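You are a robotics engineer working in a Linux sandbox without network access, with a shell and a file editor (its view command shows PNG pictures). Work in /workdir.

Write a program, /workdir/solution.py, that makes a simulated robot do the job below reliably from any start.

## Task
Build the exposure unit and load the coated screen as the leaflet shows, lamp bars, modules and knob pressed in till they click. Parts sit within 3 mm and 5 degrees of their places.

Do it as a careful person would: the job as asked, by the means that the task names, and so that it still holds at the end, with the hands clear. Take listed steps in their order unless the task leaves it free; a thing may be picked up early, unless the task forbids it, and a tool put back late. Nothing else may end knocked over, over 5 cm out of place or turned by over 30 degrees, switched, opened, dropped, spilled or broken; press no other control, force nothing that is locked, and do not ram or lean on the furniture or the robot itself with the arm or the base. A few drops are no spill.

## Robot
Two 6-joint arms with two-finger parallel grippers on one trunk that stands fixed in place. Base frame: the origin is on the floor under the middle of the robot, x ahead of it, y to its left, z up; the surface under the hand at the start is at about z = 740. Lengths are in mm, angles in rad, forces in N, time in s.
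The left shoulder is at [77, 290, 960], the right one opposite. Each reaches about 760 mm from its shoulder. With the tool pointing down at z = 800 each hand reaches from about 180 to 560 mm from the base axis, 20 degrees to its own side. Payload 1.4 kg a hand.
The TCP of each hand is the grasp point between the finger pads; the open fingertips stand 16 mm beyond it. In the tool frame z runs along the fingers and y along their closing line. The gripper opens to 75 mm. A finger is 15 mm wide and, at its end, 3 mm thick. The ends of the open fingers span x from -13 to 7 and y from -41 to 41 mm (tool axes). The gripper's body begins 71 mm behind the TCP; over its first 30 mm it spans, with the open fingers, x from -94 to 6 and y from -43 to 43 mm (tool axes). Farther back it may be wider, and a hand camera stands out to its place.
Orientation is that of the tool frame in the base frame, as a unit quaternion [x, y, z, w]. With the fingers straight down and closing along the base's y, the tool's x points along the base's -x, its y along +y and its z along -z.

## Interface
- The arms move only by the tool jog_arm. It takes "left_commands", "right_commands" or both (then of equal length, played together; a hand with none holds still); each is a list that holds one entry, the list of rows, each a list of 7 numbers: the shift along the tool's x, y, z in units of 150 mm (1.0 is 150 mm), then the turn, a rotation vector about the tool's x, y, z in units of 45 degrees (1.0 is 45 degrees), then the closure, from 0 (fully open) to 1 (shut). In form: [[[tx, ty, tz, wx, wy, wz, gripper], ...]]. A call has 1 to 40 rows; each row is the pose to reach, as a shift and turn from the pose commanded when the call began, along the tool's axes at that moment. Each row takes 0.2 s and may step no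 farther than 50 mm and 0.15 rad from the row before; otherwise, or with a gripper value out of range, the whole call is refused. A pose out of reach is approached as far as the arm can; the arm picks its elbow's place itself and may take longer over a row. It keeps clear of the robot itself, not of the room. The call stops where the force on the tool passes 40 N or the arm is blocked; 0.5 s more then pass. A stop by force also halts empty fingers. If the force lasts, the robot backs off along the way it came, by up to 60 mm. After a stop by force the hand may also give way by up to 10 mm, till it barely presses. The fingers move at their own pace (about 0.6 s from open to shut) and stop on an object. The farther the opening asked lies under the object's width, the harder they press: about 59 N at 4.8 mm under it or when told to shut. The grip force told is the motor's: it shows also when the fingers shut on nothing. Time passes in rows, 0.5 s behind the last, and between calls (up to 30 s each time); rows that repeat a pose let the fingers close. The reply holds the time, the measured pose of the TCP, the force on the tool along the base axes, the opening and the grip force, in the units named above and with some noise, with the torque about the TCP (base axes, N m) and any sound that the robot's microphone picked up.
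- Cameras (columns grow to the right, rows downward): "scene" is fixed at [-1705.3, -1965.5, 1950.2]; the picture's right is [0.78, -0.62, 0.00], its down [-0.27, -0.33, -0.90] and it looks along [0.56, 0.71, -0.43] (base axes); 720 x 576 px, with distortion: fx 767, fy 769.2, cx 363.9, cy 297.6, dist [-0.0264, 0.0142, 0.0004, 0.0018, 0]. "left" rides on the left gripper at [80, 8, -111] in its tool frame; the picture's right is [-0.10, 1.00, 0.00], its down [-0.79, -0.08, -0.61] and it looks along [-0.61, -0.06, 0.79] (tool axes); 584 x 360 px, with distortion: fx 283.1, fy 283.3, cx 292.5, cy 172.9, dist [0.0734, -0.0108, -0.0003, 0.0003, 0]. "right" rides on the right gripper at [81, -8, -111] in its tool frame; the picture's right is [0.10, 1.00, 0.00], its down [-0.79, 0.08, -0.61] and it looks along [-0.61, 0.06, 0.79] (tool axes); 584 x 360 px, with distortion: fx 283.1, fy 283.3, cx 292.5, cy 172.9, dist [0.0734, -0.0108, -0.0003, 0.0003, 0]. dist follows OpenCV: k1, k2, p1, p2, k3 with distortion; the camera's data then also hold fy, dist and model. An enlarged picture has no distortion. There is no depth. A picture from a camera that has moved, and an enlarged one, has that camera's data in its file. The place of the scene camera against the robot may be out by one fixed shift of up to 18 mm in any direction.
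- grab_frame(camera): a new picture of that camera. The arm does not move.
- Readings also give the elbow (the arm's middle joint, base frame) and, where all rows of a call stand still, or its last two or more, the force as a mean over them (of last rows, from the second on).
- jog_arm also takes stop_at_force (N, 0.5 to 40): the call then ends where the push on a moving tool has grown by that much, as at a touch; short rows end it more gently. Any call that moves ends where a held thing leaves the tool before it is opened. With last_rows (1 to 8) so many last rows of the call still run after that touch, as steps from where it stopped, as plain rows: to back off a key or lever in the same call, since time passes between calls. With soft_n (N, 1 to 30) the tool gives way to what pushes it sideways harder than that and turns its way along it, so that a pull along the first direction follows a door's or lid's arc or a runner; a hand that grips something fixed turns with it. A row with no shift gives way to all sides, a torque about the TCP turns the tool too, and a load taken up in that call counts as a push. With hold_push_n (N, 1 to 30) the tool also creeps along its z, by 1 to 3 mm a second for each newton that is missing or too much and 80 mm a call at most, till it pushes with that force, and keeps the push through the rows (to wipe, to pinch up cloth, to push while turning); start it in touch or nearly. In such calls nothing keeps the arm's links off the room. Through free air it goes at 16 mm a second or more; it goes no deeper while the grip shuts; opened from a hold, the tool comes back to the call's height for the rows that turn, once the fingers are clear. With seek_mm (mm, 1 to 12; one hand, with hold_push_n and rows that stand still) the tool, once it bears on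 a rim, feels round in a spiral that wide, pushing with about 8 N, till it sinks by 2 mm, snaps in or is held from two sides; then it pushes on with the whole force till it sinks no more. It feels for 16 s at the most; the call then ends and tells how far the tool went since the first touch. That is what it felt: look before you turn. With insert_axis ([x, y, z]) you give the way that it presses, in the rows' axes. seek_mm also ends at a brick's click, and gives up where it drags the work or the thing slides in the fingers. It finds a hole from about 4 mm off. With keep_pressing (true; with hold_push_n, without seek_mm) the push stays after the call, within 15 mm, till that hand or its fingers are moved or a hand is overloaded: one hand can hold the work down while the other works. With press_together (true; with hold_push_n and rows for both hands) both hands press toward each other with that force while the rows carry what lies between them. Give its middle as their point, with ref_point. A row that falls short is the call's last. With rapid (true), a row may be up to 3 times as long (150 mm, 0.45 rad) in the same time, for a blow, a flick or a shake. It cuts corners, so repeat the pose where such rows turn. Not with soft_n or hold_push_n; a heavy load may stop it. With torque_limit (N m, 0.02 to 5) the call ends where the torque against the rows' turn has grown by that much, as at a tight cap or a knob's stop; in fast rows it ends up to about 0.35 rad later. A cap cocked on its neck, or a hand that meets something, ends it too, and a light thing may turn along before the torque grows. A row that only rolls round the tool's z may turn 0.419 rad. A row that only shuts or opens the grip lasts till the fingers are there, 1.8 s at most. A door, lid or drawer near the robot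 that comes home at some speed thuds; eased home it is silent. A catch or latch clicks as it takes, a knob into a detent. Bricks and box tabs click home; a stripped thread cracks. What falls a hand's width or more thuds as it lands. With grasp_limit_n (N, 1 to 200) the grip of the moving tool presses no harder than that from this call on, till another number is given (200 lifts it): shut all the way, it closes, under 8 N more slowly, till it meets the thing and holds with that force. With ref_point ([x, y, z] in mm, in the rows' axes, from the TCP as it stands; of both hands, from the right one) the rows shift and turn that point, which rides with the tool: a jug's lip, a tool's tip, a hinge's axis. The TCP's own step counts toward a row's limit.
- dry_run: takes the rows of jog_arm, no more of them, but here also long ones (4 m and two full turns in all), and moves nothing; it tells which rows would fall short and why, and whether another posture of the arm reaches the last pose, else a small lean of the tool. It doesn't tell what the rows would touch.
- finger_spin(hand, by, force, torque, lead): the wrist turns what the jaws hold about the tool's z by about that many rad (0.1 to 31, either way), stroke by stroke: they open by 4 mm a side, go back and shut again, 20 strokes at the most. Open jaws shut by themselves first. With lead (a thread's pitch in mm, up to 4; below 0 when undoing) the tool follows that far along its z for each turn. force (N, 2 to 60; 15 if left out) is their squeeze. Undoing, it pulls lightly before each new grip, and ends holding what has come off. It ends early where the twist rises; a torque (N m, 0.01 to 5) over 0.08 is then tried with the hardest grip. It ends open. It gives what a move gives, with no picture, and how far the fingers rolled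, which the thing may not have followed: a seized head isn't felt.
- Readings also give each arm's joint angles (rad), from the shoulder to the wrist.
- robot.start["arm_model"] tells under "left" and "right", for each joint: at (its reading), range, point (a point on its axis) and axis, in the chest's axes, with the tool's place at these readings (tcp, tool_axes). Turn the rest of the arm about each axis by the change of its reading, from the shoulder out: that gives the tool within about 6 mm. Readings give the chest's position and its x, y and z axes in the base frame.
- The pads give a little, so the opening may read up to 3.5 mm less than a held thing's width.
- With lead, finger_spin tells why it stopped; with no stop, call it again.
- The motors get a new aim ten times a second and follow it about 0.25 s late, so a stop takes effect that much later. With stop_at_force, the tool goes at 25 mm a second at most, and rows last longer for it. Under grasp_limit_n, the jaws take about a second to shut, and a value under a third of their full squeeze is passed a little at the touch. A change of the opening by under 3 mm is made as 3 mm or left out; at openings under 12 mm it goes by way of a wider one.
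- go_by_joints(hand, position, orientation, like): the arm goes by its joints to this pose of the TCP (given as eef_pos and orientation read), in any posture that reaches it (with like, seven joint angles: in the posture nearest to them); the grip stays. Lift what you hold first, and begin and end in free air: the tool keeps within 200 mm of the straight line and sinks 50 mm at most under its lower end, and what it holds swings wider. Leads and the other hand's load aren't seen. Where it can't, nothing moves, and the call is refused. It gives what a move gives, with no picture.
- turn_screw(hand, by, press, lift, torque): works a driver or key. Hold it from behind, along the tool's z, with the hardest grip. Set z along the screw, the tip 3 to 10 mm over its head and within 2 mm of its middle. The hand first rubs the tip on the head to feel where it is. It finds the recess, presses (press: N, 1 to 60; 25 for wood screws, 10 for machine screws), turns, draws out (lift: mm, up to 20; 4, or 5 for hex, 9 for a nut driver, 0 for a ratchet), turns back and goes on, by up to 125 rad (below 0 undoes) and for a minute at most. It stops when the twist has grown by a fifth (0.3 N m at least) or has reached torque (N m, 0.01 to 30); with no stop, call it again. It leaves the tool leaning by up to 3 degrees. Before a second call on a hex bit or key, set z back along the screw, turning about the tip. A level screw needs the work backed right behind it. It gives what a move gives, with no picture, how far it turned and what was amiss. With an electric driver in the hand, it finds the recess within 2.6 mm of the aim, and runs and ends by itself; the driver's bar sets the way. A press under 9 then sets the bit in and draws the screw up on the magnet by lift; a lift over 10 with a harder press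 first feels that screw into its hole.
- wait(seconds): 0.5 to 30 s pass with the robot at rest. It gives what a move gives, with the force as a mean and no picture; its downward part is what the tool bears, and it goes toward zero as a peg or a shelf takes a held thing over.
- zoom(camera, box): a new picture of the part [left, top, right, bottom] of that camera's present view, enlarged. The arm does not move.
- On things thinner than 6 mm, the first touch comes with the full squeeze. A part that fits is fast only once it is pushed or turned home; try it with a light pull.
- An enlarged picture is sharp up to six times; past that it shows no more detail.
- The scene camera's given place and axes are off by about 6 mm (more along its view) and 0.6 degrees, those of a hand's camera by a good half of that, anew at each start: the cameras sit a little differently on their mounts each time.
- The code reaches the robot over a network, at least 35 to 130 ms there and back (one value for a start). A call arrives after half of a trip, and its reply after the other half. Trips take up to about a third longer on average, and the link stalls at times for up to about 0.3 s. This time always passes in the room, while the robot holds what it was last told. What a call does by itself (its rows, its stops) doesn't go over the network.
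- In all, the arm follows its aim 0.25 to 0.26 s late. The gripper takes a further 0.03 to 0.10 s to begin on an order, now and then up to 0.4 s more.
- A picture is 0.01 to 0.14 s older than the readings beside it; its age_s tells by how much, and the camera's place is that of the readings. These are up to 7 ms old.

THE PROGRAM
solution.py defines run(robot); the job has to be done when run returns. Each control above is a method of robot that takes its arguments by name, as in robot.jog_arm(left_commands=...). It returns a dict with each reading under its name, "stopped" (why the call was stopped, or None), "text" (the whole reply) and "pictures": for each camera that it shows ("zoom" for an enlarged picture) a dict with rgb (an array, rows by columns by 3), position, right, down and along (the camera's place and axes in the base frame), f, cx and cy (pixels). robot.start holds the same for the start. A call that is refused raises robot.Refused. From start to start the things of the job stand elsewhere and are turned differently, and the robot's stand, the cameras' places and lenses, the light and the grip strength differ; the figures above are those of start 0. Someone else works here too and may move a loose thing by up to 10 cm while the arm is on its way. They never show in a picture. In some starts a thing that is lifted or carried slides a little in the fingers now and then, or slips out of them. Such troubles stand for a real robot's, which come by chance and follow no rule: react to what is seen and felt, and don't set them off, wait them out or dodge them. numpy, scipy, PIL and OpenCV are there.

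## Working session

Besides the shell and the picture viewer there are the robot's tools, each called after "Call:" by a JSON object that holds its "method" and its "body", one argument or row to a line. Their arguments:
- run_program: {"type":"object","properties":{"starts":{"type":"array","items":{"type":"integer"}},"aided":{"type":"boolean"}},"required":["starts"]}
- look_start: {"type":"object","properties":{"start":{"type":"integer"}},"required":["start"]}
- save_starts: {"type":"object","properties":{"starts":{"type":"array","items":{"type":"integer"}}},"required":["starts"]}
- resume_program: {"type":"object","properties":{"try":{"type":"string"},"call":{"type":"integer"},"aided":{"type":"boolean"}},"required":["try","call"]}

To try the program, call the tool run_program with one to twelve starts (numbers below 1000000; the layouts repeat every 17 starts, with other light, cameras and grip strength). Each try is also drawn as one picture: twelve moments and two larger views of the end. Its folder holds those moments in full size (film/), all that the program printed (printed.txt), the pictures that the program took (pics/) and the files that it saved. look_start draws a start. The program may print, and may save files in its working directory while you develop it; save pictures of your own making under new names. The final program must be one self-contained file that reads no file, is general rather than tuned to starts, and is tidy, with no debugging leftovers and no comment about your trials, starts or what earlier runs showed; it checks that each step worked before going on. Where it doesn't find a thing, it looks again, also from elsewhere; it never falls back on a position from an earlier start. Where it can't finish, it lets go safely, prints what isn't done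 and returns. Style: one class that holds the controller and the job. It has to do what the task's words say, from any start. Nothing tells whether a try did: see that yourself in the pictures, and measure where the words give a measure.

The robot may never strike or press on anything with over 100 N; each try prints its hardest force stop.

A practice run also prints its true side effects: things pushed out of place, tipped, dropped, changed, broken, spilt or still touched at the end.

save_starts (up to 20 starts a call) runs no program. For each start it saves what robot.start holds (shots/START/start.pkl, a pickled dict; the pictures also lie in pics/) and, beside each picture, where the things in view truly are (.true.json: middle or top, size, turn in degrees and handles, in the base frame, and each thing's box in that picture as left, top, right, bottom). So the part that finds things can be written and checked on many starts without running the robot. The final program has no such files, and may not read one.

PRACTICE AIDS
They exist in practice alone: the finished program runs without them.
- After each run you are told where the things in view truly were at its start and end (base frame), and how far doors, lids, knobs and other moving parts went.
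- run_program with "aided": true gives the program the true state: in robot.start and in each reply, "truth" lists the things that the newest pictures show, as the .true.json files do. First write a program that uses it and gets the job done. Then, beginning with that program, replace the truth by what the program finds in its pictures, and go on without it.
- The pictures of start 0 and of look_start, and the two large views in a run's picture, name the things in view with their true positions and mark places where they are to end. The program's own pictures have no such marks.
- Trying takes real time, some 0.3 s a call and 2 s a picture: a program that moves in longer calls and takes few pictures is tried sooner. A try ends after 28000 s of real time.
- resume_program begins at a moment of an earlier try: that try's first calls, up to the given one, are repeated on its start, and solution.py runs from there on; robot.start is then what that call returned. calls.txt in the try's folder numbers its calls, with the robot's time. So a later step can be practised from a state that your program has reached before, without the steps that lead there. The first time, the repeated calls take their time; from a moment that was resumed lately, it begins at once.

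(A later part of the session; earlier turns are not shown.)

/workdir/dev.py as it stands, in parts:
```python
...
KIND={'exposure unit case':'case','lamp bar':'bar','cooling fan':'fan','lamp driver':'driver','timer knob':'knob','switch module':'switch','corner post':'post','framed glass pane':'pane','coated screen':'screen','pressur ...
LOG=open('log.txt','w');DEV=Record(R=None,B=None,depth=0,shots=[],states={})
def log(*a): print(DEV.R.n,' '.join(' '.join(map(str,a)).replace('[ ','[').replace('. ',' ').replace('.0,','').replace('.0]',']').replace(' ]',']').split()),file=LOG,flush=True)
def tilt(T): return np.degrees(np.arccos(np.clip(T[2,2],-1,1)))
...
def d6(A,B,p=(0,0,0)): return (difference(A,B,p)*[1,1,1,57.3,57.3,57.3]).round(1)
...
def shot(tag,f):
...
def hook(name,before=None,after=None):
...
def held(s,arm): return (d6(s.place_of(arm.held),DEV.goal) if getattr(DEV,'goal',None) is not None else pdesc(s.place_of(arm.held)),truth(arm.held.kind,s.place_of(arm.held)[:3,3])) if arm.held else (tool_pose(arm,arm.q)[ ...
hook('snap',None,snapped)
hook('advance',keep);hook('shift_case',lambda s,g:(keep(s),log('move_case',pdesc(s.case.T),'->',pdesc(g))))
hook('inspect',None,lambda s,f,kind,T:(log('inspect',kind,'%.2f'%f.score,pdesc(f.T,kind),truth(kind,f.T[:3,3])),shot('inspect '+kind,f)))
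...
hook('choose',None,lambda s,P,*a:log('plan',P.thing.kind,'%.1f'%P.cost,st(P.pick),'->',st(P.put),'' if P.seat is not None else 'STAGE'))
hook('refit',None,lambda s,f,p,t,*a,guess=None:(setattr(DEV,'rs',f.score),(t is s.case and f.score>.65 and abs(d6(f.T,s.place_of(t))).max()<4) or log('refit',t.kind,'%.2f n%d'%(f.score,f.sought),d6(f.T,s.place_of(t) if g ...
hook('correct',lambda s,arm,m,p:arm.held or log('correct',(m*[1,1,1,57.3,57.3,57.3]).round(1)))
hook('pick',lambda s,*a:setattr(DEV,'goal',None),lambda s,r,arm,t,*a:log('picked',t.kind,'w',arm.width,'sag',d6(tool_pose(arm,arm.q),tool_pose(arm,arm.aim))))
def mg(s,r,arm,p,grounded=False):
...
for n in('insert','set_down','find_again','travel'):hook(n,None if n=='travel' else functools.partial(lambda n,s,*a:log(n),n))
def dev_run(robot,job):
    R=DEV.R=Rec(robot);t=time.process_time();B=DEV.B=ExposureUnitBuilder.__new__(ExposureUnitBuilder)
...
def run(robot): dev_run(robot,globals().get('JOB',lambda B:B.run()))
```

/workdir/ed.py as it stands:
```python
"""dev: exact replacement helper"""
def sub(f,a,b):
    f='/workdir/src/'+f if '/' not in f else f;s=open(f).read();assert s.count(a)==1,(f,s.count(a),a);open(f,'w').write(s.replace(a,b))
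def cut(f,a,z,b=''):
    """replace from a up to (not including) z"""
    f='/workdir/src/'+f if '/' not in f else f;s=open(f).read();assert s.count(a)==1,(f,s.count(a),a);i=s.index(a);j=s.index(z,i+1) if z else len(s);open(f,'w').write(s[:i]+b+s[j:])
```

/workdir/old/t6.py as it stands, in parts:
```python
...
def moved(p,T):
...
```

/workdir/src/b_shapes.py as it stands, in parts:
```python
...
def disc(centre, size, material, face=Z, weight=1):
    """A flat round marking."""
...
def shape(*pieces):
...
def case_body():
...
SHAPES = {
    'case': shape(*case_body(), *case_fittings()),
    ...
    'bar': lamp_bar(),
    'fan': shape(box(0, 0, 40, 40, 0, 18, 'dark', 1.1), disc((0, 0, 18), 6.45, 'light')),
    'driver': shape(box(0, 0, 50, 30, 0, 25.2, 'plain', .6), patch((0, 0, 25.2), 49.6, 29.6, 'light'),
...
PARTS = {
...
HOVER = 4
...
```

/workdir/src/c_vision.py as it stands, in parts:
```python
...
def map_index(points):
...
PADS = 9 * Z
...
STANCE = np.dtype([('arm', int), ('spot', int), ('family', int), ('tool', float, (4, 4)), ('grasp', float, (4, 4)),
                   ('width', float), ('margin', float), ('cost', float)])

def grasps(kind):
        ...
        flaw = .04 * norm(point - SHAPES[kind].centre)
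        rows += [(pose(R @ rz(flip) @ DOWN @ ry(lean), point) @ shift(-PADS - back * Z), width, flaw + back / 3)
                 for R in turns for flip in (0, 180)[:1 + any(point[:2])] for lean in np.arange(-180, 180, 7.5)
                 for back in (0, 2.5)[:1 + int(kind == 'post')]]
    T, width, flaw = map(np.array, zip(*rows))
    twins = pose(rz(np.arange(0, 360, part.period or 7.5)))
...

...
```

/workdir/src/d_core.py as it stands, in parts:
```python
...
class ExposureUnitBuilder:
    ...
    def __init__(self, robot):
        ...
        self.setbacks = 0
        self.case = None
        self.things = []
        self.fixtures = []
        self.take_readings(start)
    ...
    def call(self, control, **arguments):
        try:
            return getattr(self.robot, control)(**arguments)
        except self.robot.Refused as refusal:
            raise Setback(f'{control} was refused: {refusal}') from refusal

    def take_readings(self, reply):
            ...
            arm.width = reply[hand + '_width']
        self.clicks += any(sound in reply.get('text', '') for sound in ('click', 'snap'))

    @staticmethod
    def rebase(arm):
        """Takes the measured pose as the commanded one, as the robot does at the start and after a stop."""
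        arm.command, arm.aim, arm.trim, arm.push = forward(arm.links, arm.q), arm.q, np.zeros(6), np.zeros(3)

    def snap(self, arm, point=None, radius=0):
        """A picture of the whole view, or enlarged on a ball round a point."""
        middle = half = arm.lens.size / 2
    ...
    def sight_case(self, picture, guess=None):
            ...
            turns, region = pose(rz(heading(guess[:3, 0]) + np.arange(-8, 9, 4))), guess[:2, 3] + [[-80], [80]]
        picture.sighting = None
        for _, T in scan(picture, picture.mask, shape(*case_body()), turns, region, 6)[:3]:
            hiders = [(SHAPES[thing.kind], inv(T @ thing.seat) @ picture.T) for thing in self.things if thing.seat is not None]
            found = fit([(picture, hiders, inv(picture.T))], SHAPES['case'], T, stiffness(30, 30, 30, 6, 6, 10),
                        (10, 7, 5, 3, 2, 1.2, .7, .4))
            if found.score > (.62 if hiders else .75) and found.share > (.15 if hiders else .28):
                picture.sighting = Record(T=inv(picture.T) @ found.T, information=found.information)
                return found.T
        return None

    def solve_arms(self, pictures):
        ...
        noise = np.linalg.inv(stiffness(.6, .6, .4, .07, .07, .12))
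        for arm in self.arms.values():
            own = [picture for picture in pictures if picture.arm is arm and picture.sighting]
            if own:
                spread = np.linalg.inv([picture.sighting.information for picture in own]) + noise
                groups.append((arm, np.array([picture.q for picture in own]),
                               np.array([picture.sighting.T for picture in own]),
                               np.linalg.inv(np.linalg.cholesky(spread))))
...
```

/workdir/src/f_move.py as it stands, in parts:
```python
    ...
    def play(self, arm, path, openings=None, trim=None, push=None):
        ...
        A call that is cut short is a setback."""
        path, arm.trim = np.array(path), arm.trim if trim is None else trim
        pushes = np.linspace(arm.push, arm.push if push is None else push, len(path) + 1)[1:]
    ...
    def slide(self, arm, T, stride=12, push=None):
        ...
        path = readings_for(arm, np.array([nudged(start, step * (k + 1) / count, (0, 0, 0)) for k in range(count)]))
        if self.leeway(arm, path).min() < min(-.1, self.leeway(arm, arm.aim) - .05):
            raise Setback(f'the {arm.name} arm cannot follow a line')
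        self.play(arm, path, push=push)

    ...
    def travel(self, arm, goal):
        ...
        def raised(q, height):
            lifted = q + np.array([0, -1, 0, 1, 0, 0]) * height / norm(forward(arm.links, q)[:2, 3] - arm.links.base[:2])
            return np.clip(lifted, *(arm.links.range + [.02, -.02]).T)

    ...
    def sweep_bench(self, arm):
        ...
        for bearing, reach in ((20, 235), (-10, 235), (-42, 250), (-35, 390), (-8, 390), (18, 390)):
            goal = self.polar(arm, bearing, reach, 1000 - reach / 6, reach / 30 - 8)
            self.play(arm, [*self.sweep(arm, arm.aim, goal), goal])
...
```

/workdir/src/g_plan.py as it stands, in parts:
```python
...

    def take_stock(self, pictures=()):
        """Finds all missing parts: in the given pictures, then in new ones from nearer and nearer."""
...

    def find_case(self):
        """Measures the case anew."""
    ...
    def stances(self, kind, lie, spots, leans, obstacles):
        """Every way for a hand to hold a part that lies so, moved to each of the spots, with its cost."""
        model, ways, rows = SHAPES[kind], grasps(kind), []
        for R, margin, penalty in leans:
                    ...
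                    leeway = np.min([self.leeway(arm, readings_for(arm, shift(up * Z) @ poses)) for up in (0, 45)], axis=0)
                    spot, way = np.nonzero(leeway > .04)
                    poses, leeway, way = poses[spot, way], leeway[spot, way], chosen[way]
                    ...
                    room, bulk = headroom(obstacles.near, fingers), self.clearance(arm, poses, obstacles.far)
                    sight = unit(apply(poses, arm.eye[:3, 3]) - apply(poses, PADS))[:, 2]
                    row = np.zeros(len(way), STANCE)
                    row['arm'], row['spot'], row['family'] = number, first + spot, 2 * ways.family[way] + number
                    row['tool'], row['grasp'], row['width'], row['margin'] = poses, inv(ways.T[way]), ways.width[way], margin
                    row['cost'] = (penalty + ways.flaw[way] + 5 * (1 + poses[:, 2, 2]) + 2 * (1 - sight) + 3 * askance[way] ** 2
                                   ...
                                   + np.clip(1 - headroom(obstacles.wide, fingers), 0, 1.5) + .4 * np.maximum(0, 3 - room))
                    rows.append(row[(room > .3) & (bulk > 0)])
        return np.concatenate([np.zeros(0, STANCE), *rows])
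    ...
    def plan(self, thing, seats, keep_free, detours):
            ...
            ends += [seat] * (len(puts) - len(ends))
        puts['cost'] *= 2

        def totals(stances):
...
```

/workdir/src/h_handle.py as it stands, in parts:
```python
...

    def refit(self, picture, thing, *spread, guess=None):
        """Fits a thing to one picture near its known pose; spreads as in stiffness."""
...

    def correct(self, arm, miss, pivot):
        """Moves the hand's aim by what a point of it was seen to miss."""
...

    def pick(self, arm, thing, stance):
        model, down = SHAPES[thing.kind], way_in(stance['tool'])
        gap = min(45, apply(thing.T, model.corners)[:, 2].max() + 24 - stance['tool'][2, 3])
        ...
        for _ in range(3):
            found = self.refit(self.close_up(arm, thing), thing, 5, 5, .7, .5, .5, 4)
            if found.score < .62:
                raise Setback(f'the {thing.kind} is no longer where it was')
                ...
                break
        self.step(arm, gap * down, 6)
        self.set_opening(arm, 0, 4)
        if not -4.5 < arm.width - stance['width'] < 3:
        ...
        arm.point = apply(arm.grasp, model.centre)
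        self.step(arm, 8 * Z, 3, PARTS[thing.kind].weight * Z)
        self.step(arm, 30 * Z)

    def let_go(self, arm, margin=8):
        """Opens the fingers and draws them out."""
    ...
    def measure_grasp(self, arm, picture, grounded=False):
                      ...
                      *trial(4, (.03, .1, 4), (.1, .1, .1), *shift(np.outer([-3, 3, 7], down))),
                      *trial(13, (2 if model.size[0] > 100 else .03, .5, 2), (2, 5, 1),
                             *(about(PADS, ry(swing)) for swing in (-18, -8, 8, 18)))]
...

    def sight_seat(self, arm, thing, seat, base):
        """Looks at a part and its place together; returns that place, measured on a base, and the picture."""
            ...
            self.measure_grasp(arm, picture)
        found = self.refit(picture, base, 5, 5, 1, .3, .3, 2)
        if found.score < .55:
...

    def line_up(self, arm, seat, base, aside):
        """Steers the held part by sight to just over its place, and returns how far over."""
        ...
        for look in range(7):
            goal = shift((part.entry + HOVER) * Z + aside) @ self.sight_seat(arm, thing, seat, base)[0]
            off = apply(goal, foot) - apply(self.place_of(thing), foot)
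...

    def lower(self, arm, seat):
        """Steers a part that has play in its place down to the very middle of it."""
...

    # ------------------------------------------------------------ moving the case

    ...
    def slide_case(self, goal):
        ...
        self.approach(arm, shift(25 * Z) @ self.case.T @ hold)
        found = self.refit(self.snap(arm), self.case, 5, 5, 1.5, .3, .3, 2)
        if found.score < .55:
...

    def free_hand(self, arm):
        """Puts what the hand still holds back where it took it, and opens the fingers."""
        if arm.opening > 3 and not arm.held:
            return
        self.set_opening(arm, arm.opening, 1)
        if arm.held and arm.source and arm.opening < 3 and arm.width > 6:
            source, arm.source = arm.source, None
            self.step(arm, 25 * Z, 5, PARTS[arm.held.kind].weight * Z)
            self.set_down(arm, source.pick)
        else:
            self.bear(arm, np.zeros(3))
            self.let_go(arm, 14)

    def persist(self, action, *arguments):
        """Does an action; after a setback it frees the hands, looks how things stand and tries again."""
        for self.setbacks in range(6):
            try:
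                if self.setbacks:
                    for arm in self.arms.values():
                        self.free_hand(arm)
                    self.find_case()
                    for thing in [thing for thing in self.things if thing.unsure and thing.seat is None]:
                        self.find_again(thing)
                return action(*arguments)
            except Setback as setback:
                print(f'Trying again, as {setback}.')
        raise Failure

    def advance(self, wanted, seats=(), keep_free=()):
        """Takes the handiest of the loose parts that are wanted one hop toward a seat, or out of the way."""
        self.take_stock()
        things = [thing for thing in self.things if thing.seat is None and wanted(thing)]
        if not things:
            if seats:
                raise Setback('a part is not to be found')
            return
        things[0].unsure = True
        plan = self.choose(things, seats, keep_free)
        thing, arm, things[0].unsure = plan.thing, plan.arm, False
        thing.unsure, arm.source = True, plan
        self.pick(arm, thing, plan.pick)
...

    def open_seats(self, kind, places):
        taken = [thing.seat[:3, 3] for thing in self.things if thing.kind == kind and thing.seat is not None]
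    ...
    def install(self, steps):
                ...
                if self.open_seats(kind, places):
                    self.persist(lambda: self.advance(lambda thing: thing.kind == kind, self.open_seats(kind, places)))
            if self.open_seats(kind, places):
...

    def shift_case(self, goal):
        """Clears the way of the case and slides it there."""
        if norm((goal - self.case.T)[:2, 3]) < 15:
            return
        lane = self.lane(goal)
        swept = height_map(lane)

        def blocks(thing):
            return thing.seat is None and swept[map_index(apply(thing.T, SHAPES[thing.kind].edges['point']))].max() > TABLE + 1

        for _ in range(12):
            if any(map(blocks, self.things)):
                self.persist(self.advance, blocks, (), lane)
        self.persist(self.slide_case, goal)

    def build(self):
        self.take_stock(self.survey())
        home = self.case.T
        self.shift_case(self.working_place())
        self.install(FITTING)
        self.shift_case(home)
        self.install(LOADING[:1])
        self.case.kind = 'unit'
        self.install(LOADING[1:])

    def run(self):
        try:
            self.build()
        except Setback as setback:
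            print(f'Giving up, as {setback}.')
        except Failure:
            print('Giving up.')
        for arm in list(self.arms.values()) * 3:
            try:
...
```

```bash
cd /workdir && python3 - <<'P'
from ed import *
# fan model, screen grips
sub('b_shapes.py',"disc((0, 0, 18), 6.45, 'light'))","disc((0, 0, 18), 6.45, 'light', weight=2.5))")
cut('c_vision.py',"        rows += [(pose(R @ rz(flip)","    T, width, flaw =","""        for R in (R @ rz(flip) @ DOWN for R in turns for flip in (0, 180)[:1 + any(point[:2])]):
            # The screen is held near a corner, so that the camera sees past it.
            middle = point + R @ X * (np.abs(R @ X) @ SHAPES[kind].size / 2 - 42) * (kind == 'screen')
            rows += [(pose(R @ ry(lean), middle) @ shift(-PADS - back * Z), width, flaw + back / 3)
                     for lean in np.arange(-180, 180, 7.5) for back in (0, 2.5)[:1 + int(kind == 'post')]]
""")
# sounds
sub('d_core.py',"""            return getattr(self.robot, control)(**arguments)
        except self.robot.Refused as refusal:
            raise Setback(f'{control} was refused: {refusal}') from refusal
""","""            reply = getattr(self.robot, control)(**arguments)
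        except self.robot.Refused as refusal:
            raise Setback(f'{control} was refused: {refusal}') from refusal
        self.clicks += any(sound in reply['text'] for sound in ('click', 'snap'))
        return reply
""")
sub('d_core.py',"        self.clicks += any(sound in reply.get('text', '') for sound in ('click', 'snap'))\n","")
cut('d_core.py',"        picture.sighting = None\n","                picture.sighting = Record","""        picture.sighting = None
        seated = [thing for thing in self.things if thing.seat is not None]
        guesses = [T for _, T in scan(picture, picture.mask, shape(*case_body()), turns, region, 6)[:3]]
        for T in [guess][:bool(seated) and guess is not None] + guesses:
            hiders = [(SHAPES[thing.kind], inv(T @ thing.seat) @ picture.T) for thing in seated]
            found = fit([(picture, hiders, inv(picture.T))], SHAPES[self.case.kind if seated else 'case'], T,
                        stiffness(30, 30, 30, 6, 6, 10), (10, 7, 5, 3, 2, 1.2, .7, .4)[2 * (T is guess):])
            if found.score > (.62 if seated else .75) and found.share > (.12 if seated else .28):
""")
# moves
cut('f_move.py',"        path, arm.trim = np.array(path)","    @staticmethod\n    def sweep","""        path, trim = np.array(path), arm.trim if trim is None else trim
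        pushes = np.linspace(arm.push, arm.push if push is None else push, len(path) + 1)[1:]
        poses = forward(arm.links, self.within_reach(arm, path + trim + strain(arm.links, path, pushes, arm.point)))
        openings = np.broadcast_to(arm.opening if openings is None else openings, len(poses))
        while len(poses):
            steps = inv(arm.command) @ poses[:40]
            turns = rotvec(steps[:, :3, :3])
            count = max(1, np.cumprod(norm(turns, axis=1) < 2).sum())
            rows = np.c_[steps[:, :3, 3] / 150, turns / (45 * DEG), np.clip(1 - openings[:40] / 75, 0, 1)][:count]
            reply = self.call('jog_arm', **{arm.name + '_commands': [rows.tolist()]})
            self.take_readings(reply)
            arm.command, arm.opening = poses[count - 1], openings[count - 1]
            if reply['stopped'] or 'out of reach' in reply['text']:
                self.rebase(arm)
                arm.astray, reason = True, reply['stopped'] or 'out of reach'
                if not arm.opening or 'left the tool' not in reason:
                    raise Setback(f'the {arm.name} arm was stopped ({reason})')
            else:
                poses, openings = poses[count:], openings[count:]
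        arm.aim, arm.trim, arm.push = self.within_reach(arm, path[-1]), trim, pushes[-1]

""")
sub('f_move.py',"""    @staticmethod
    def clearance(""","""    @staticmethod
    def within_reach(arm, q):
        low, high = (arm.links.range + [.02, -.02]).T
        return np.clip(q, np.r_[low[:2], -1.15, low[3:]], high)

    @staticmethod
    def clearance(""")
sub('f_move.py',"""        if self.leeway(arm, path).min() < min(-.1, self.leeway(arm, arm.aim) - .05):
            raise Setback(f'the {arm.name} arm cannot follow a line')
""","")
sub('f_move.py',"return np.clip(lifted, *(arm.links.range + [.02, -.02]).T)","return self.within_reach(arm, lifted)")
sub('f_move.py',"goal = self.polar(arm, bearing, reach, 1000 - reach / 6, reach / 30 - 8)","""bearing, lean = (bearing, reach / 30 - 8) + self.chance.uniform(-3, 3, 2) * self.setbacks
            goal = self.polar(arm, bearing, reach, 1000 - reach / 6, lean)""")
# stock and plan
cut('g_plan.py',"    def take_stock(","    def find_case","""    def take_stock(self, kinds, pictures=()):
        \"\"\"Finds the missing parts of these kinds: in the given pictures, then in new ones from nearer and nearer.\"\"\"
        region = self.bench() + [[-70, -70], [110, 70]]
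        for spacing in (None, 260, 170):
            if spacing and any(map(self.missing, kinds)):
                xs, ys = (np.linspace(low + 90, high - 90, 1 + round((high - low - 180) / spacing)) for low, high in region.T)
                pictures = [picture for point in lattice(xs, ys, [TABLE]) for picture in self.look_round(point, spacing / 2, 1)]
            for kind in filter(self.missing, kinds):
                self.follow_up(pictures, kind, region)

    def find_again(self, thing):
        \"\"\"Looks for a part where it was last, then round there, then all over the bench.\"\"\"
        T, model = self.place_of(thing), SHAPES[thing.kind]
        self.things = [other for other in self.things if other is not thing]
        T = shift(-max(0, headroom(self.ground().heights, apply(T, model.edges['point']))) * Z) @ T
        found = self.inspect(thing.kind, T)
        if found.score > (.65 if norm(difference(found.T, T, model.centre)[:3]) < 10 else .72):
            self.things.append(Record(kind=thing.kind, T=found.T, seat=None, unsure=False))
            return
        point = np.r_[T[:2, 3], TABLE + 15]
        self.follow_up(self.look_round(point, 130, 3), thing.kind, point[:2] + np.array([[-150], [150]]))
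        self.take_stock([thing.kind])

""")
sub('g_plan.py',"spot, way = np.nonzero(leeway > .04)","spot, way = np.nonzero(leeway > .04 + .04 * spare)")
sub('g_plan.py',"rows.append(row[(room > .3) & (bulk > 0)])","rows.append(row[(room > .3) & (bulk > 5 * spare)])")
sub('g_plan.py',"model, ways, rows = SHAPES[kind], grasps(kind), []","model, ways, rows, spare = SHAPES[kind], grasps(kind), [], len(spots) > 1")
sub('g_plan.py',"""                    sight = unit(apply(poses, arm.eye[:3, 3]) - apply(poses, PADS))[:, 2]
                    row = np.zeros(len(way), STANCE)
""","""                    row = np.zeros(len(way), STANCE)
                    row['sight'] = sight = unit(apply(poses, arm.eye[:3, 3]) - apply(poses, PADS))[:, 2]
""")
sub('c_vision.py',"('margin', float), ('cost', float)","('margin', float), ('sight', float), ('cost', float)")
sub('g_plan.py',"        puts['cost'] *= 2\n","        puts['cost'] = 2 * puts['cost'] + (10 if small else 35) * np.maximum(0, .68 - puts['sight'])\n")
# handling
sub('h_handle.py',"""    def pick(self, arm, thing, stance):
""","""    def grip(self, arm, thing, stance):
        \"\"\"Steers the fingers round a part by sight, shuts them, and measures how it sits between them.\"\"\"
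""")
sub('h_handle.py',"if found.score < .62:","if found.score < (.55 if norm((found.T - thing.T)[:2, 3]) < 4 else .64):")
cut('h_handle.py',"        self.step(arm, 8 * Z, 3, PARTS[thing.kind].weight * Z)","    def let_go","""
    def lift(self, arm):
        part = PARTS[arm.held.kind]
        self.step(arm, 8 * Z, 3, part.weight * Z)
        self.step(arm, max(30, part.entry) * Z)

""")
sub('h_handle.py',"*trial(13, (2 if","*trial(35 if thing.kind == 'fan' else 13, (2 if")
cut('h_handle.py',"    def sight_seat(","    def line_up","""    def sight_seat(self, arm, thing, seat, bases):
        \"\"\"Looks at a part and its place together, and follows the case by what shows of it and of the parts on it.

        Returns the place and the picture.\"\"\"
        radius = max(norm(SHAPES[thing.kind].size[:2]) / 2 + 45, 120 * (self.case.kind == 'unit'))
        picture, goal = self.snap(arm, self.place_of(thing)[:3, 3], radius), None
        if arm.held:
            self.measure_grasp(arm, picture)
        for base in bases:
            found = self.refit(picture, base, 3, 3, 1, .3, .3, 1.5 if base is self.case else .3)
            if found.score > .55 and found.sought > 20:
                goal = found.T @ inv(self.place_of(base)) @ self.case.T @ seat
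                self.case.T = pose(rz(heading(goal[:3, 0])), (*goal[:2, 3], TABLE + seat[2, 3])) @ inv(seat)
        if goal is None:
            raise Setback('the case is no longer where it was')
        return goal, picture

    def bases(self, *kinds):
        return [self.case, *(thing for kind in kinds for thing in self.things if thing.kind == kind and thing.seat is not None)]

""")
sub('h_handle.py',"def line_up(self, arm, seat, base, aside):","def line_up(self, arm, seat, bases, aside):")
sub('h_handle.py',"+ aside) @ self.sight_seat(arm, thing, seat, base)[0]","+ aside) @ self.sight_seat(arm, thing, seat, bases)[0]")
cut('h_handle.py',"    def lower(self","    # ------------------------------------------------------------ moving the case","""    def lower(self, arm, seat, landed=0):
        \"\"\"Steers a part that has play in its place down to the very middle of it.\"\"\"
        thing = arm.held
        for _ in range(12):
            miss = difference(self.sight_seat(arm, thing, seat, self.bases('screen')[::-1])[0], self.place_of(thing))[:3]
            height, aside = -miss[2], np.clip(.6 * miss, -3, 3) * [1, 1, 0]
            if height > 11:
                self.step(arm, aside - 9 * Z, 2.5)
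                continue
            if landed and norm(miss[:2]) < .6 + .15 * landed:
                return
            if landed:
                self.step(arm, 9 * Z, 3, PARTS[thing.kind].weight * Z)
                self.correct(arm, np.r_[aside - 2 * Z, 0, 0, 0], PADS)
            self.land(arm, -7 * Z if landed else aside - (max(height, 0) + 1.5) * Z)
            landed += 1

    def insert(self, arm, seat):
        \"\"\"Puts the held part into its place; where it lands on the rim, that tells its true distance for the next try.\"\"\"
        thing, part, clicks, most = arm.held, PARTS[arm.held.kind], self.clicks, 26
        bases, mouth = self.bases('screen', 'pad'), part.entry - (1.8 if part.clicks else 3)
        self.approach(arm, shift((part.entry + 15) * Z) @ self.case.T @ seat @ inv(arm.grasp))
        ahead = unit(np.cross(tool_pose(arm, arm.q)[:3, 1], Z))
        for along, across in ((0, 0), (0, 0), (1, 0), (-1, 0), (0, 1), (0, -1), (2, 0), (-2, 0)):
            gap = self.line_up(arm, seat, bases, 1.1 * (along * ahead + across * np.cross(Z, ahead)))
            self.step(arm, -(gap + 7.5) * Z, 2)
            for force in (0, 4)[part.clicks:]:
                if force:
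                    self.bear(arm, -force * Z)
                goal = self.sight_seat(arm, thing, seat, bases)[0]
                *aside, height = (inv(goal) @ self.place_of(thing))[:3, 3]
                if height < mouth or norm(aside) > 1.5:
                    break
            if part.clicks and (height < mouth or height < part.entry + 1 and norm(aside) < 1.2 or self.clicks > clicks):
                self.step(arm, -max(height, 0) * Z, 4)
                if self.press_home(arm, clicks, most):
                    return
                most = min(most + 3, 33)
            elif height >= mouth:
                ray = arm.eye[:3, 3] - arm.grasp[:3, 3]
                ray /= max(.4 * norm(ray), tool_pose(arm, arm.q)[2, :3] @ ray)
                arm.grasp = shift(np.clip(part.entry - .5 - height, -3, 3) * ray * (SHAPES[thing.kind].size[1] < 45)) @ arm.grasp
            elif self.case.kind == 'unit':
                return self.lower(arm, seat)
            else:
                return self.land(arm, -(max(height, 0) + 1.5) * Z)
            self.bear(arm, part.weight * Z)
            self.step(arm, (part.entry + HOVER + 4 - (inv(goal) @ self.place_of(thing))[2, 3]) * Z, 4)
            self.settle(arm, shift((part.entry + HOVER) * Z) @ goal @ inv(arm.grasp))
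        raise Setback(f'the {thing.kind} does not go in')

    def check_seated(self, thing, seat):
        \"\"\"Measures from several sides how the parts that do not click sit; returns how far off the worst one is.\"\"\"
        pictures = self.look_round(apply(self.place_of(thing), SHAPES[thing.kind].centre), 70 if thing.kind == 'post' else 105, 2)
        for picture in pictures:
            found = self.refit(picture, self.case, 6, 6, 3, .7, .7, 2)
            if found.score < .55:
                raise Setback('the case is no longer where it was')
            picture.T = self.case.T @ inv(found.T) @ picture.T
        for other in self.bases('screen', 'pad', 'weight')[1:] or [thing]:
            found = self.refit(pictures, other, 3, 3, 3, 1.5, 1.5, 3)
            other.seat = inv(self.case.T) @ found.T
        off = difference(thing.seat, seat, SHAPES[thing.kind].centre)
        if found.score < .5 or norm(off[:2]) > (7 if self.case.kind == 'unit' else 3) or off[2] > 3 or norm(off[3:5]) > 4 * DEG:
            thing.T, thing.seat = found.T, None
            raise Setback(f'the {thing.kind} does not sit in its place')
        return off[:3] * [1, 1, 0]

    def centre(self, plan):
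        \"\"\"Checks a part that was let go in its place, and sets it anew as long as it sits off the middle.\"\"\"
        arm, thing, aim = plan.arm, plan.thing, plan.seat
        for attempt in range(5):
            off = self.check_seated(thing, plan.seat)
            worst = max(norm((other.seat - plan.seat)[:2, 3]) for other in [thing, *self.bases('pad')[1:]])
            if self.case.kind != 'unit' or worst < 1.5 + .3 * attempt or attempt == 4:
                return
            thing.T, aim = self.place_of(thing), shift(-.5 * off) @ aim
            plan.put['tool'] = thing.T @ inv(plan.put['grasp'])
            self.grip(arm, thing, plan.put)
            self.lower(arm, aim, 1)
            thing.seat = plan.seat
            self.let_go(arm)

""")
sub('h_handle.py',"""        \"\"\"Measures from several sides how the parts that do not click sit; returns how far off the worst one is.\"\"\"""","""        \"\"\"Measures from two sides how a part and the loose ones under it sit; returns how far aside it is.\"\"\"""")
cut('h_handle.py',"    def refit(","    def correct(","""    def refit(self, pictures, thing, *spread):
        \"\"\"Fits a thing near its known pose; spreads as in stiffness.\"\"\"
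        T = self.place_of(thing)
        views = self.views(pictures, thing.kind, T, thing)
        return max((fit(views, SHAPES[thing.kind], T, stiffness(*spread), (*coarse, 1.2, .7, .5, .4))
                    for coarse in ((), (4, 2.8, 1.8))), key=lambda found: found.merit)

""")
sub('h_handle.py',"self.refit(self.close_up(arm, thing), thing, 5, 5, .7, .5, .5, 4)","self.refit([self.close_up(arm, thing)], thing, 5, 5, .7, .5, .5, 4)")
sub('h_handle.py',"self.refit(picture, base,","self.refit([picture], base,")
sub('h_handle.py',"self.refit(picture, self.case,","self.refit([picture], self.case,")
sub('h_handle.py',"self.refit(self.snap(arm), self.case,","self.refit([self.snap(arm)], self.case,")
sub('h_handle.py',"""        self.step(arm, gap * down, 6)
""","""        if thing.seat is not None:
            self.case.T = shift((found.T - thing.T)[:3, 3] * [1, 1, 0]) @ self.case.T
        self.step(arm, gap * down, 6)
""")
cut('h_handle.py',"    def free_hand(","    def open_seats(","""    def free_hand(self, arm):
        \"\"\"Puts what the hand still holds back where it took it, unless it has clicked in, and opens the fingers.\"\"\"
        if arm.opening and not arm.held:
            return
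        source, arm.source = arm.source, None
        self.bear(arm, np.zeros(3))
        if arm.held and source and self.clicks > source.clicks:
            arm.held.seat = source.seat
        elif arm.held and source and not arm.opening and arm.width > 6:
            self.lift(arm)
            return self.set_down(arm, source.pick)
        self.let_go(arm, 14)

    def persist(self, action, *arguments):
        \"\"\"Does an action; after a setback it frees the hands, looks how things stand and tries again.\"\"\"
        for self.setbacks in range(7):
            try:
                if self.setbacks and self.things:
                    for arm in self.arms.values():
                        self.free_hand(arm)
                    self.find_case()
                    for thing in [thing for thing in self.things if thing.unsure and thing.seat is None]:
                        self.find_again(thing)
                return action(*arguments)
            except Setback as setback:
                print(f'Trying again, as {setback}.')
        raise Failure

    def advance(self, things, seats=(), keep_free=()):
        \"\"\"Takes the handiest of some loose parts one hop toward a seat, or out of the way.\"\"\"
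        things[0].unsure = True
        plan = self.choose(things, seats, keep_free)
        thing, arm, things[0].unsure = plan.thing, plan.arm, False
        thing.unsure, arm.source, plan.clicks = True, plan, self.clicks
        self.grip(arm, thing, plan.pick)
        self.lift(arm)
        if plan.seat is None:
            self.set_down(arm, plan.put)
            self.find_again(thing)
            return
        self.insert(arm, plan.seat)
        thing.seat, arm.source = plan.seat, None
        self.unchecked = None if PARTS[thing.kind].clicks else plan
        self.let_go(arm)

    def fit_one(self, kind, places):
        \"\"\"Brings one part of a kind nearer to its place or into it, and checks it there.\"\"\"
        if not self.unchecked or self.unchecked.thing.seat is None:
            self.unchecked = None
            self.take_stock([kind])
            things = [thing for thing in self.things if thing.kind == kind and thing.seat is None]
            if not things:
                raise Setback(f'a {kind} is not to be found')
            self.advance(things, self.open_seats(kind, places))
        if self.unchecked:
            self.centre(self.unchecked)
            self.unchecked = None

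""")
sub('d_core.py',"        self.case = None\n","        self.case = None\n        self.unchecked = None\n")
sub('h_handle.py',"self.persist(lambda: self.advance(lambda thing: thing.kind == kind, self.open_seats(kind, places)))","self.persist(self.fit_one, kind, places)")
cut('h_handle.py',"    def shift_case(","    def run(self)","""    def shift_case(self, goal):
        \"\"\"Clears the way of the case and slides it there; where that fails, the job goes on with the case as it stands.\"\"\"
        if norm((goal - self.case.T)[:2, 3]) < 15:
            return
        lane = self.lane(goal)
        swept = height_map(lane) > np.maximum(TABLE + 1, height_map(lane[:1]))

        def clear_and_slide():
            for _ in range(12):
                things = [thing for thing in self.things
                          if thing.seat is None and swept[map_index(apply(thing.T, SHAPES[thing.kind].edges['point']))].any()]
                if not things:
                    return self.slide_case(goal)
                self.advance(things, (), lane)

        try:
            self.persist(clear_and_slide)
        except Failure:
            print('The case could not be moved.')
            self.recover()

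    def build(self):
        self.persist(self.take_stock, PARTS, self.persist(self.survey))
        home = self.case.T
        self.shift_case(self.working_place())
        self.install(FITTING)
        way = (home - self.case.T)[:3, 3]
        self.shift_case(shift(max(0, norm(way) - 28) * unit(way)) @ self.case.T)
        self.install(LOADING[:1])
        self.case.kind = 'unit'
        self.install(LOADING[1:])

""")
sub('h_handle.py',"swept = height_map(lane) > np.maximum(TABLE + 1, height_map(lane[:1]))","swept = height_map(lane) > TABLE + 1")
sub('h_handle.py',"""                    for arm in self.arms.values():
                        self.free_hand(arm)
                    self.find_case()
                    for thing in [thing for thing in self.things if thing.unsure and thing.seat is None]:
                        self.find_again(thing)
""","""                    self.recover()
""")
sub('h_handle.py',"""    def persist(self, action, *arguments):
        \"\"\"Does an action; after a setback it frees the hands, looks how things stand and tries again.\"\"\"
""","""    def recover(self):
        \"\"\"Frees the hands and looks how things stand.\"\"\"
        for arm in self.arms.values():
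            self.free_hand(arm)
        self.find_case()
        for thing in [thing for thing in self.things if thing.unsure and thing.seat is None]:
            self.find_again(thing)

    def persist(self, action, *arguments):
        \"\"\"Does an action, and again after each setback.\"\"\"
""")
f='/workdir/dev.py'
sub(f,"hook('advance',keep);","hook('fit_one',keep);hook('line_up',None,lambda s,*a:log('lined'));")
cut(f,"hook('refit'","hook('correct'","""hook('refit',None,lambda s,f,p,t,*a:(setattr(DEV,'rs',f.score),((t is s.case or t.seat is not None) and f.score>.65 and abs(d6(f.T,s.place_of(t))).max()<3) or log('refit',t.kind,'%.2f n%d'%(f.score,f.sought),d6(f.T,s.place_of(t),SHAPES[t.kind].centre)),shot(t.kind,f)))
def rel(kind,p):
    c=[t for t in DEV.R.truth if KIND.get(t['name'])=='case'];ts=[t for t in DEV.R.truth if KIND.get(t['name'])==kind]
    return min([((rz(-c[0]['yaw'])@np.subtract(t['centre'],c[0]['centre']))[:2]-p[:2]).round(1) for t in ts],key=norm) if c and ts else '?'
hook('check_seated',None,lambda s,r,t,seat:log('stack' if s.case.kind=='unit' else 'check',*['%s %s true %s'%(o.kind,(o.seat-seat)[:2+(o is t),3].round(1),rel(o.kind,seat[:,3])) for o in s.bases('screen','pad','weight')[1:] or [t]],'%.2f'%DEV.rs))
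""")
sub(f,"hook('pick'","hook('grip'")
P
./mk.sh
```

```text
(no output)
```

```bash
cd /workdir && python3 - <<'P'
from ed import *
sub('h_handle.py',"""        if not self.unchecked or self.unchecked.thing.seat is None:
            self.unchecked = None
            self.take_stock([kind])
""","""        if self.unchecked and self.unchecked.thing.seat is None:
            self.unchecked = None
        if not self.unchecked and self.open_seats(kind, places):
            self.take_stock([kind])
""")
sub('/workdir/dev.py',"def dev_run(","print=lambda *a:log('PRINT',*a) if str(a[0]).startswith('Trying') else (log('PRINT',*a),sys.stdout.write(a[0]+'\\n'))\ndef dev_run(")
sub('/workdir/dev.py',"def log(*a): print(DEV.R.n,","import builtins\ndef log(*a): builtins.print(DEV.R.n,")
P
./mk.sh
```

```text
(no output)
```

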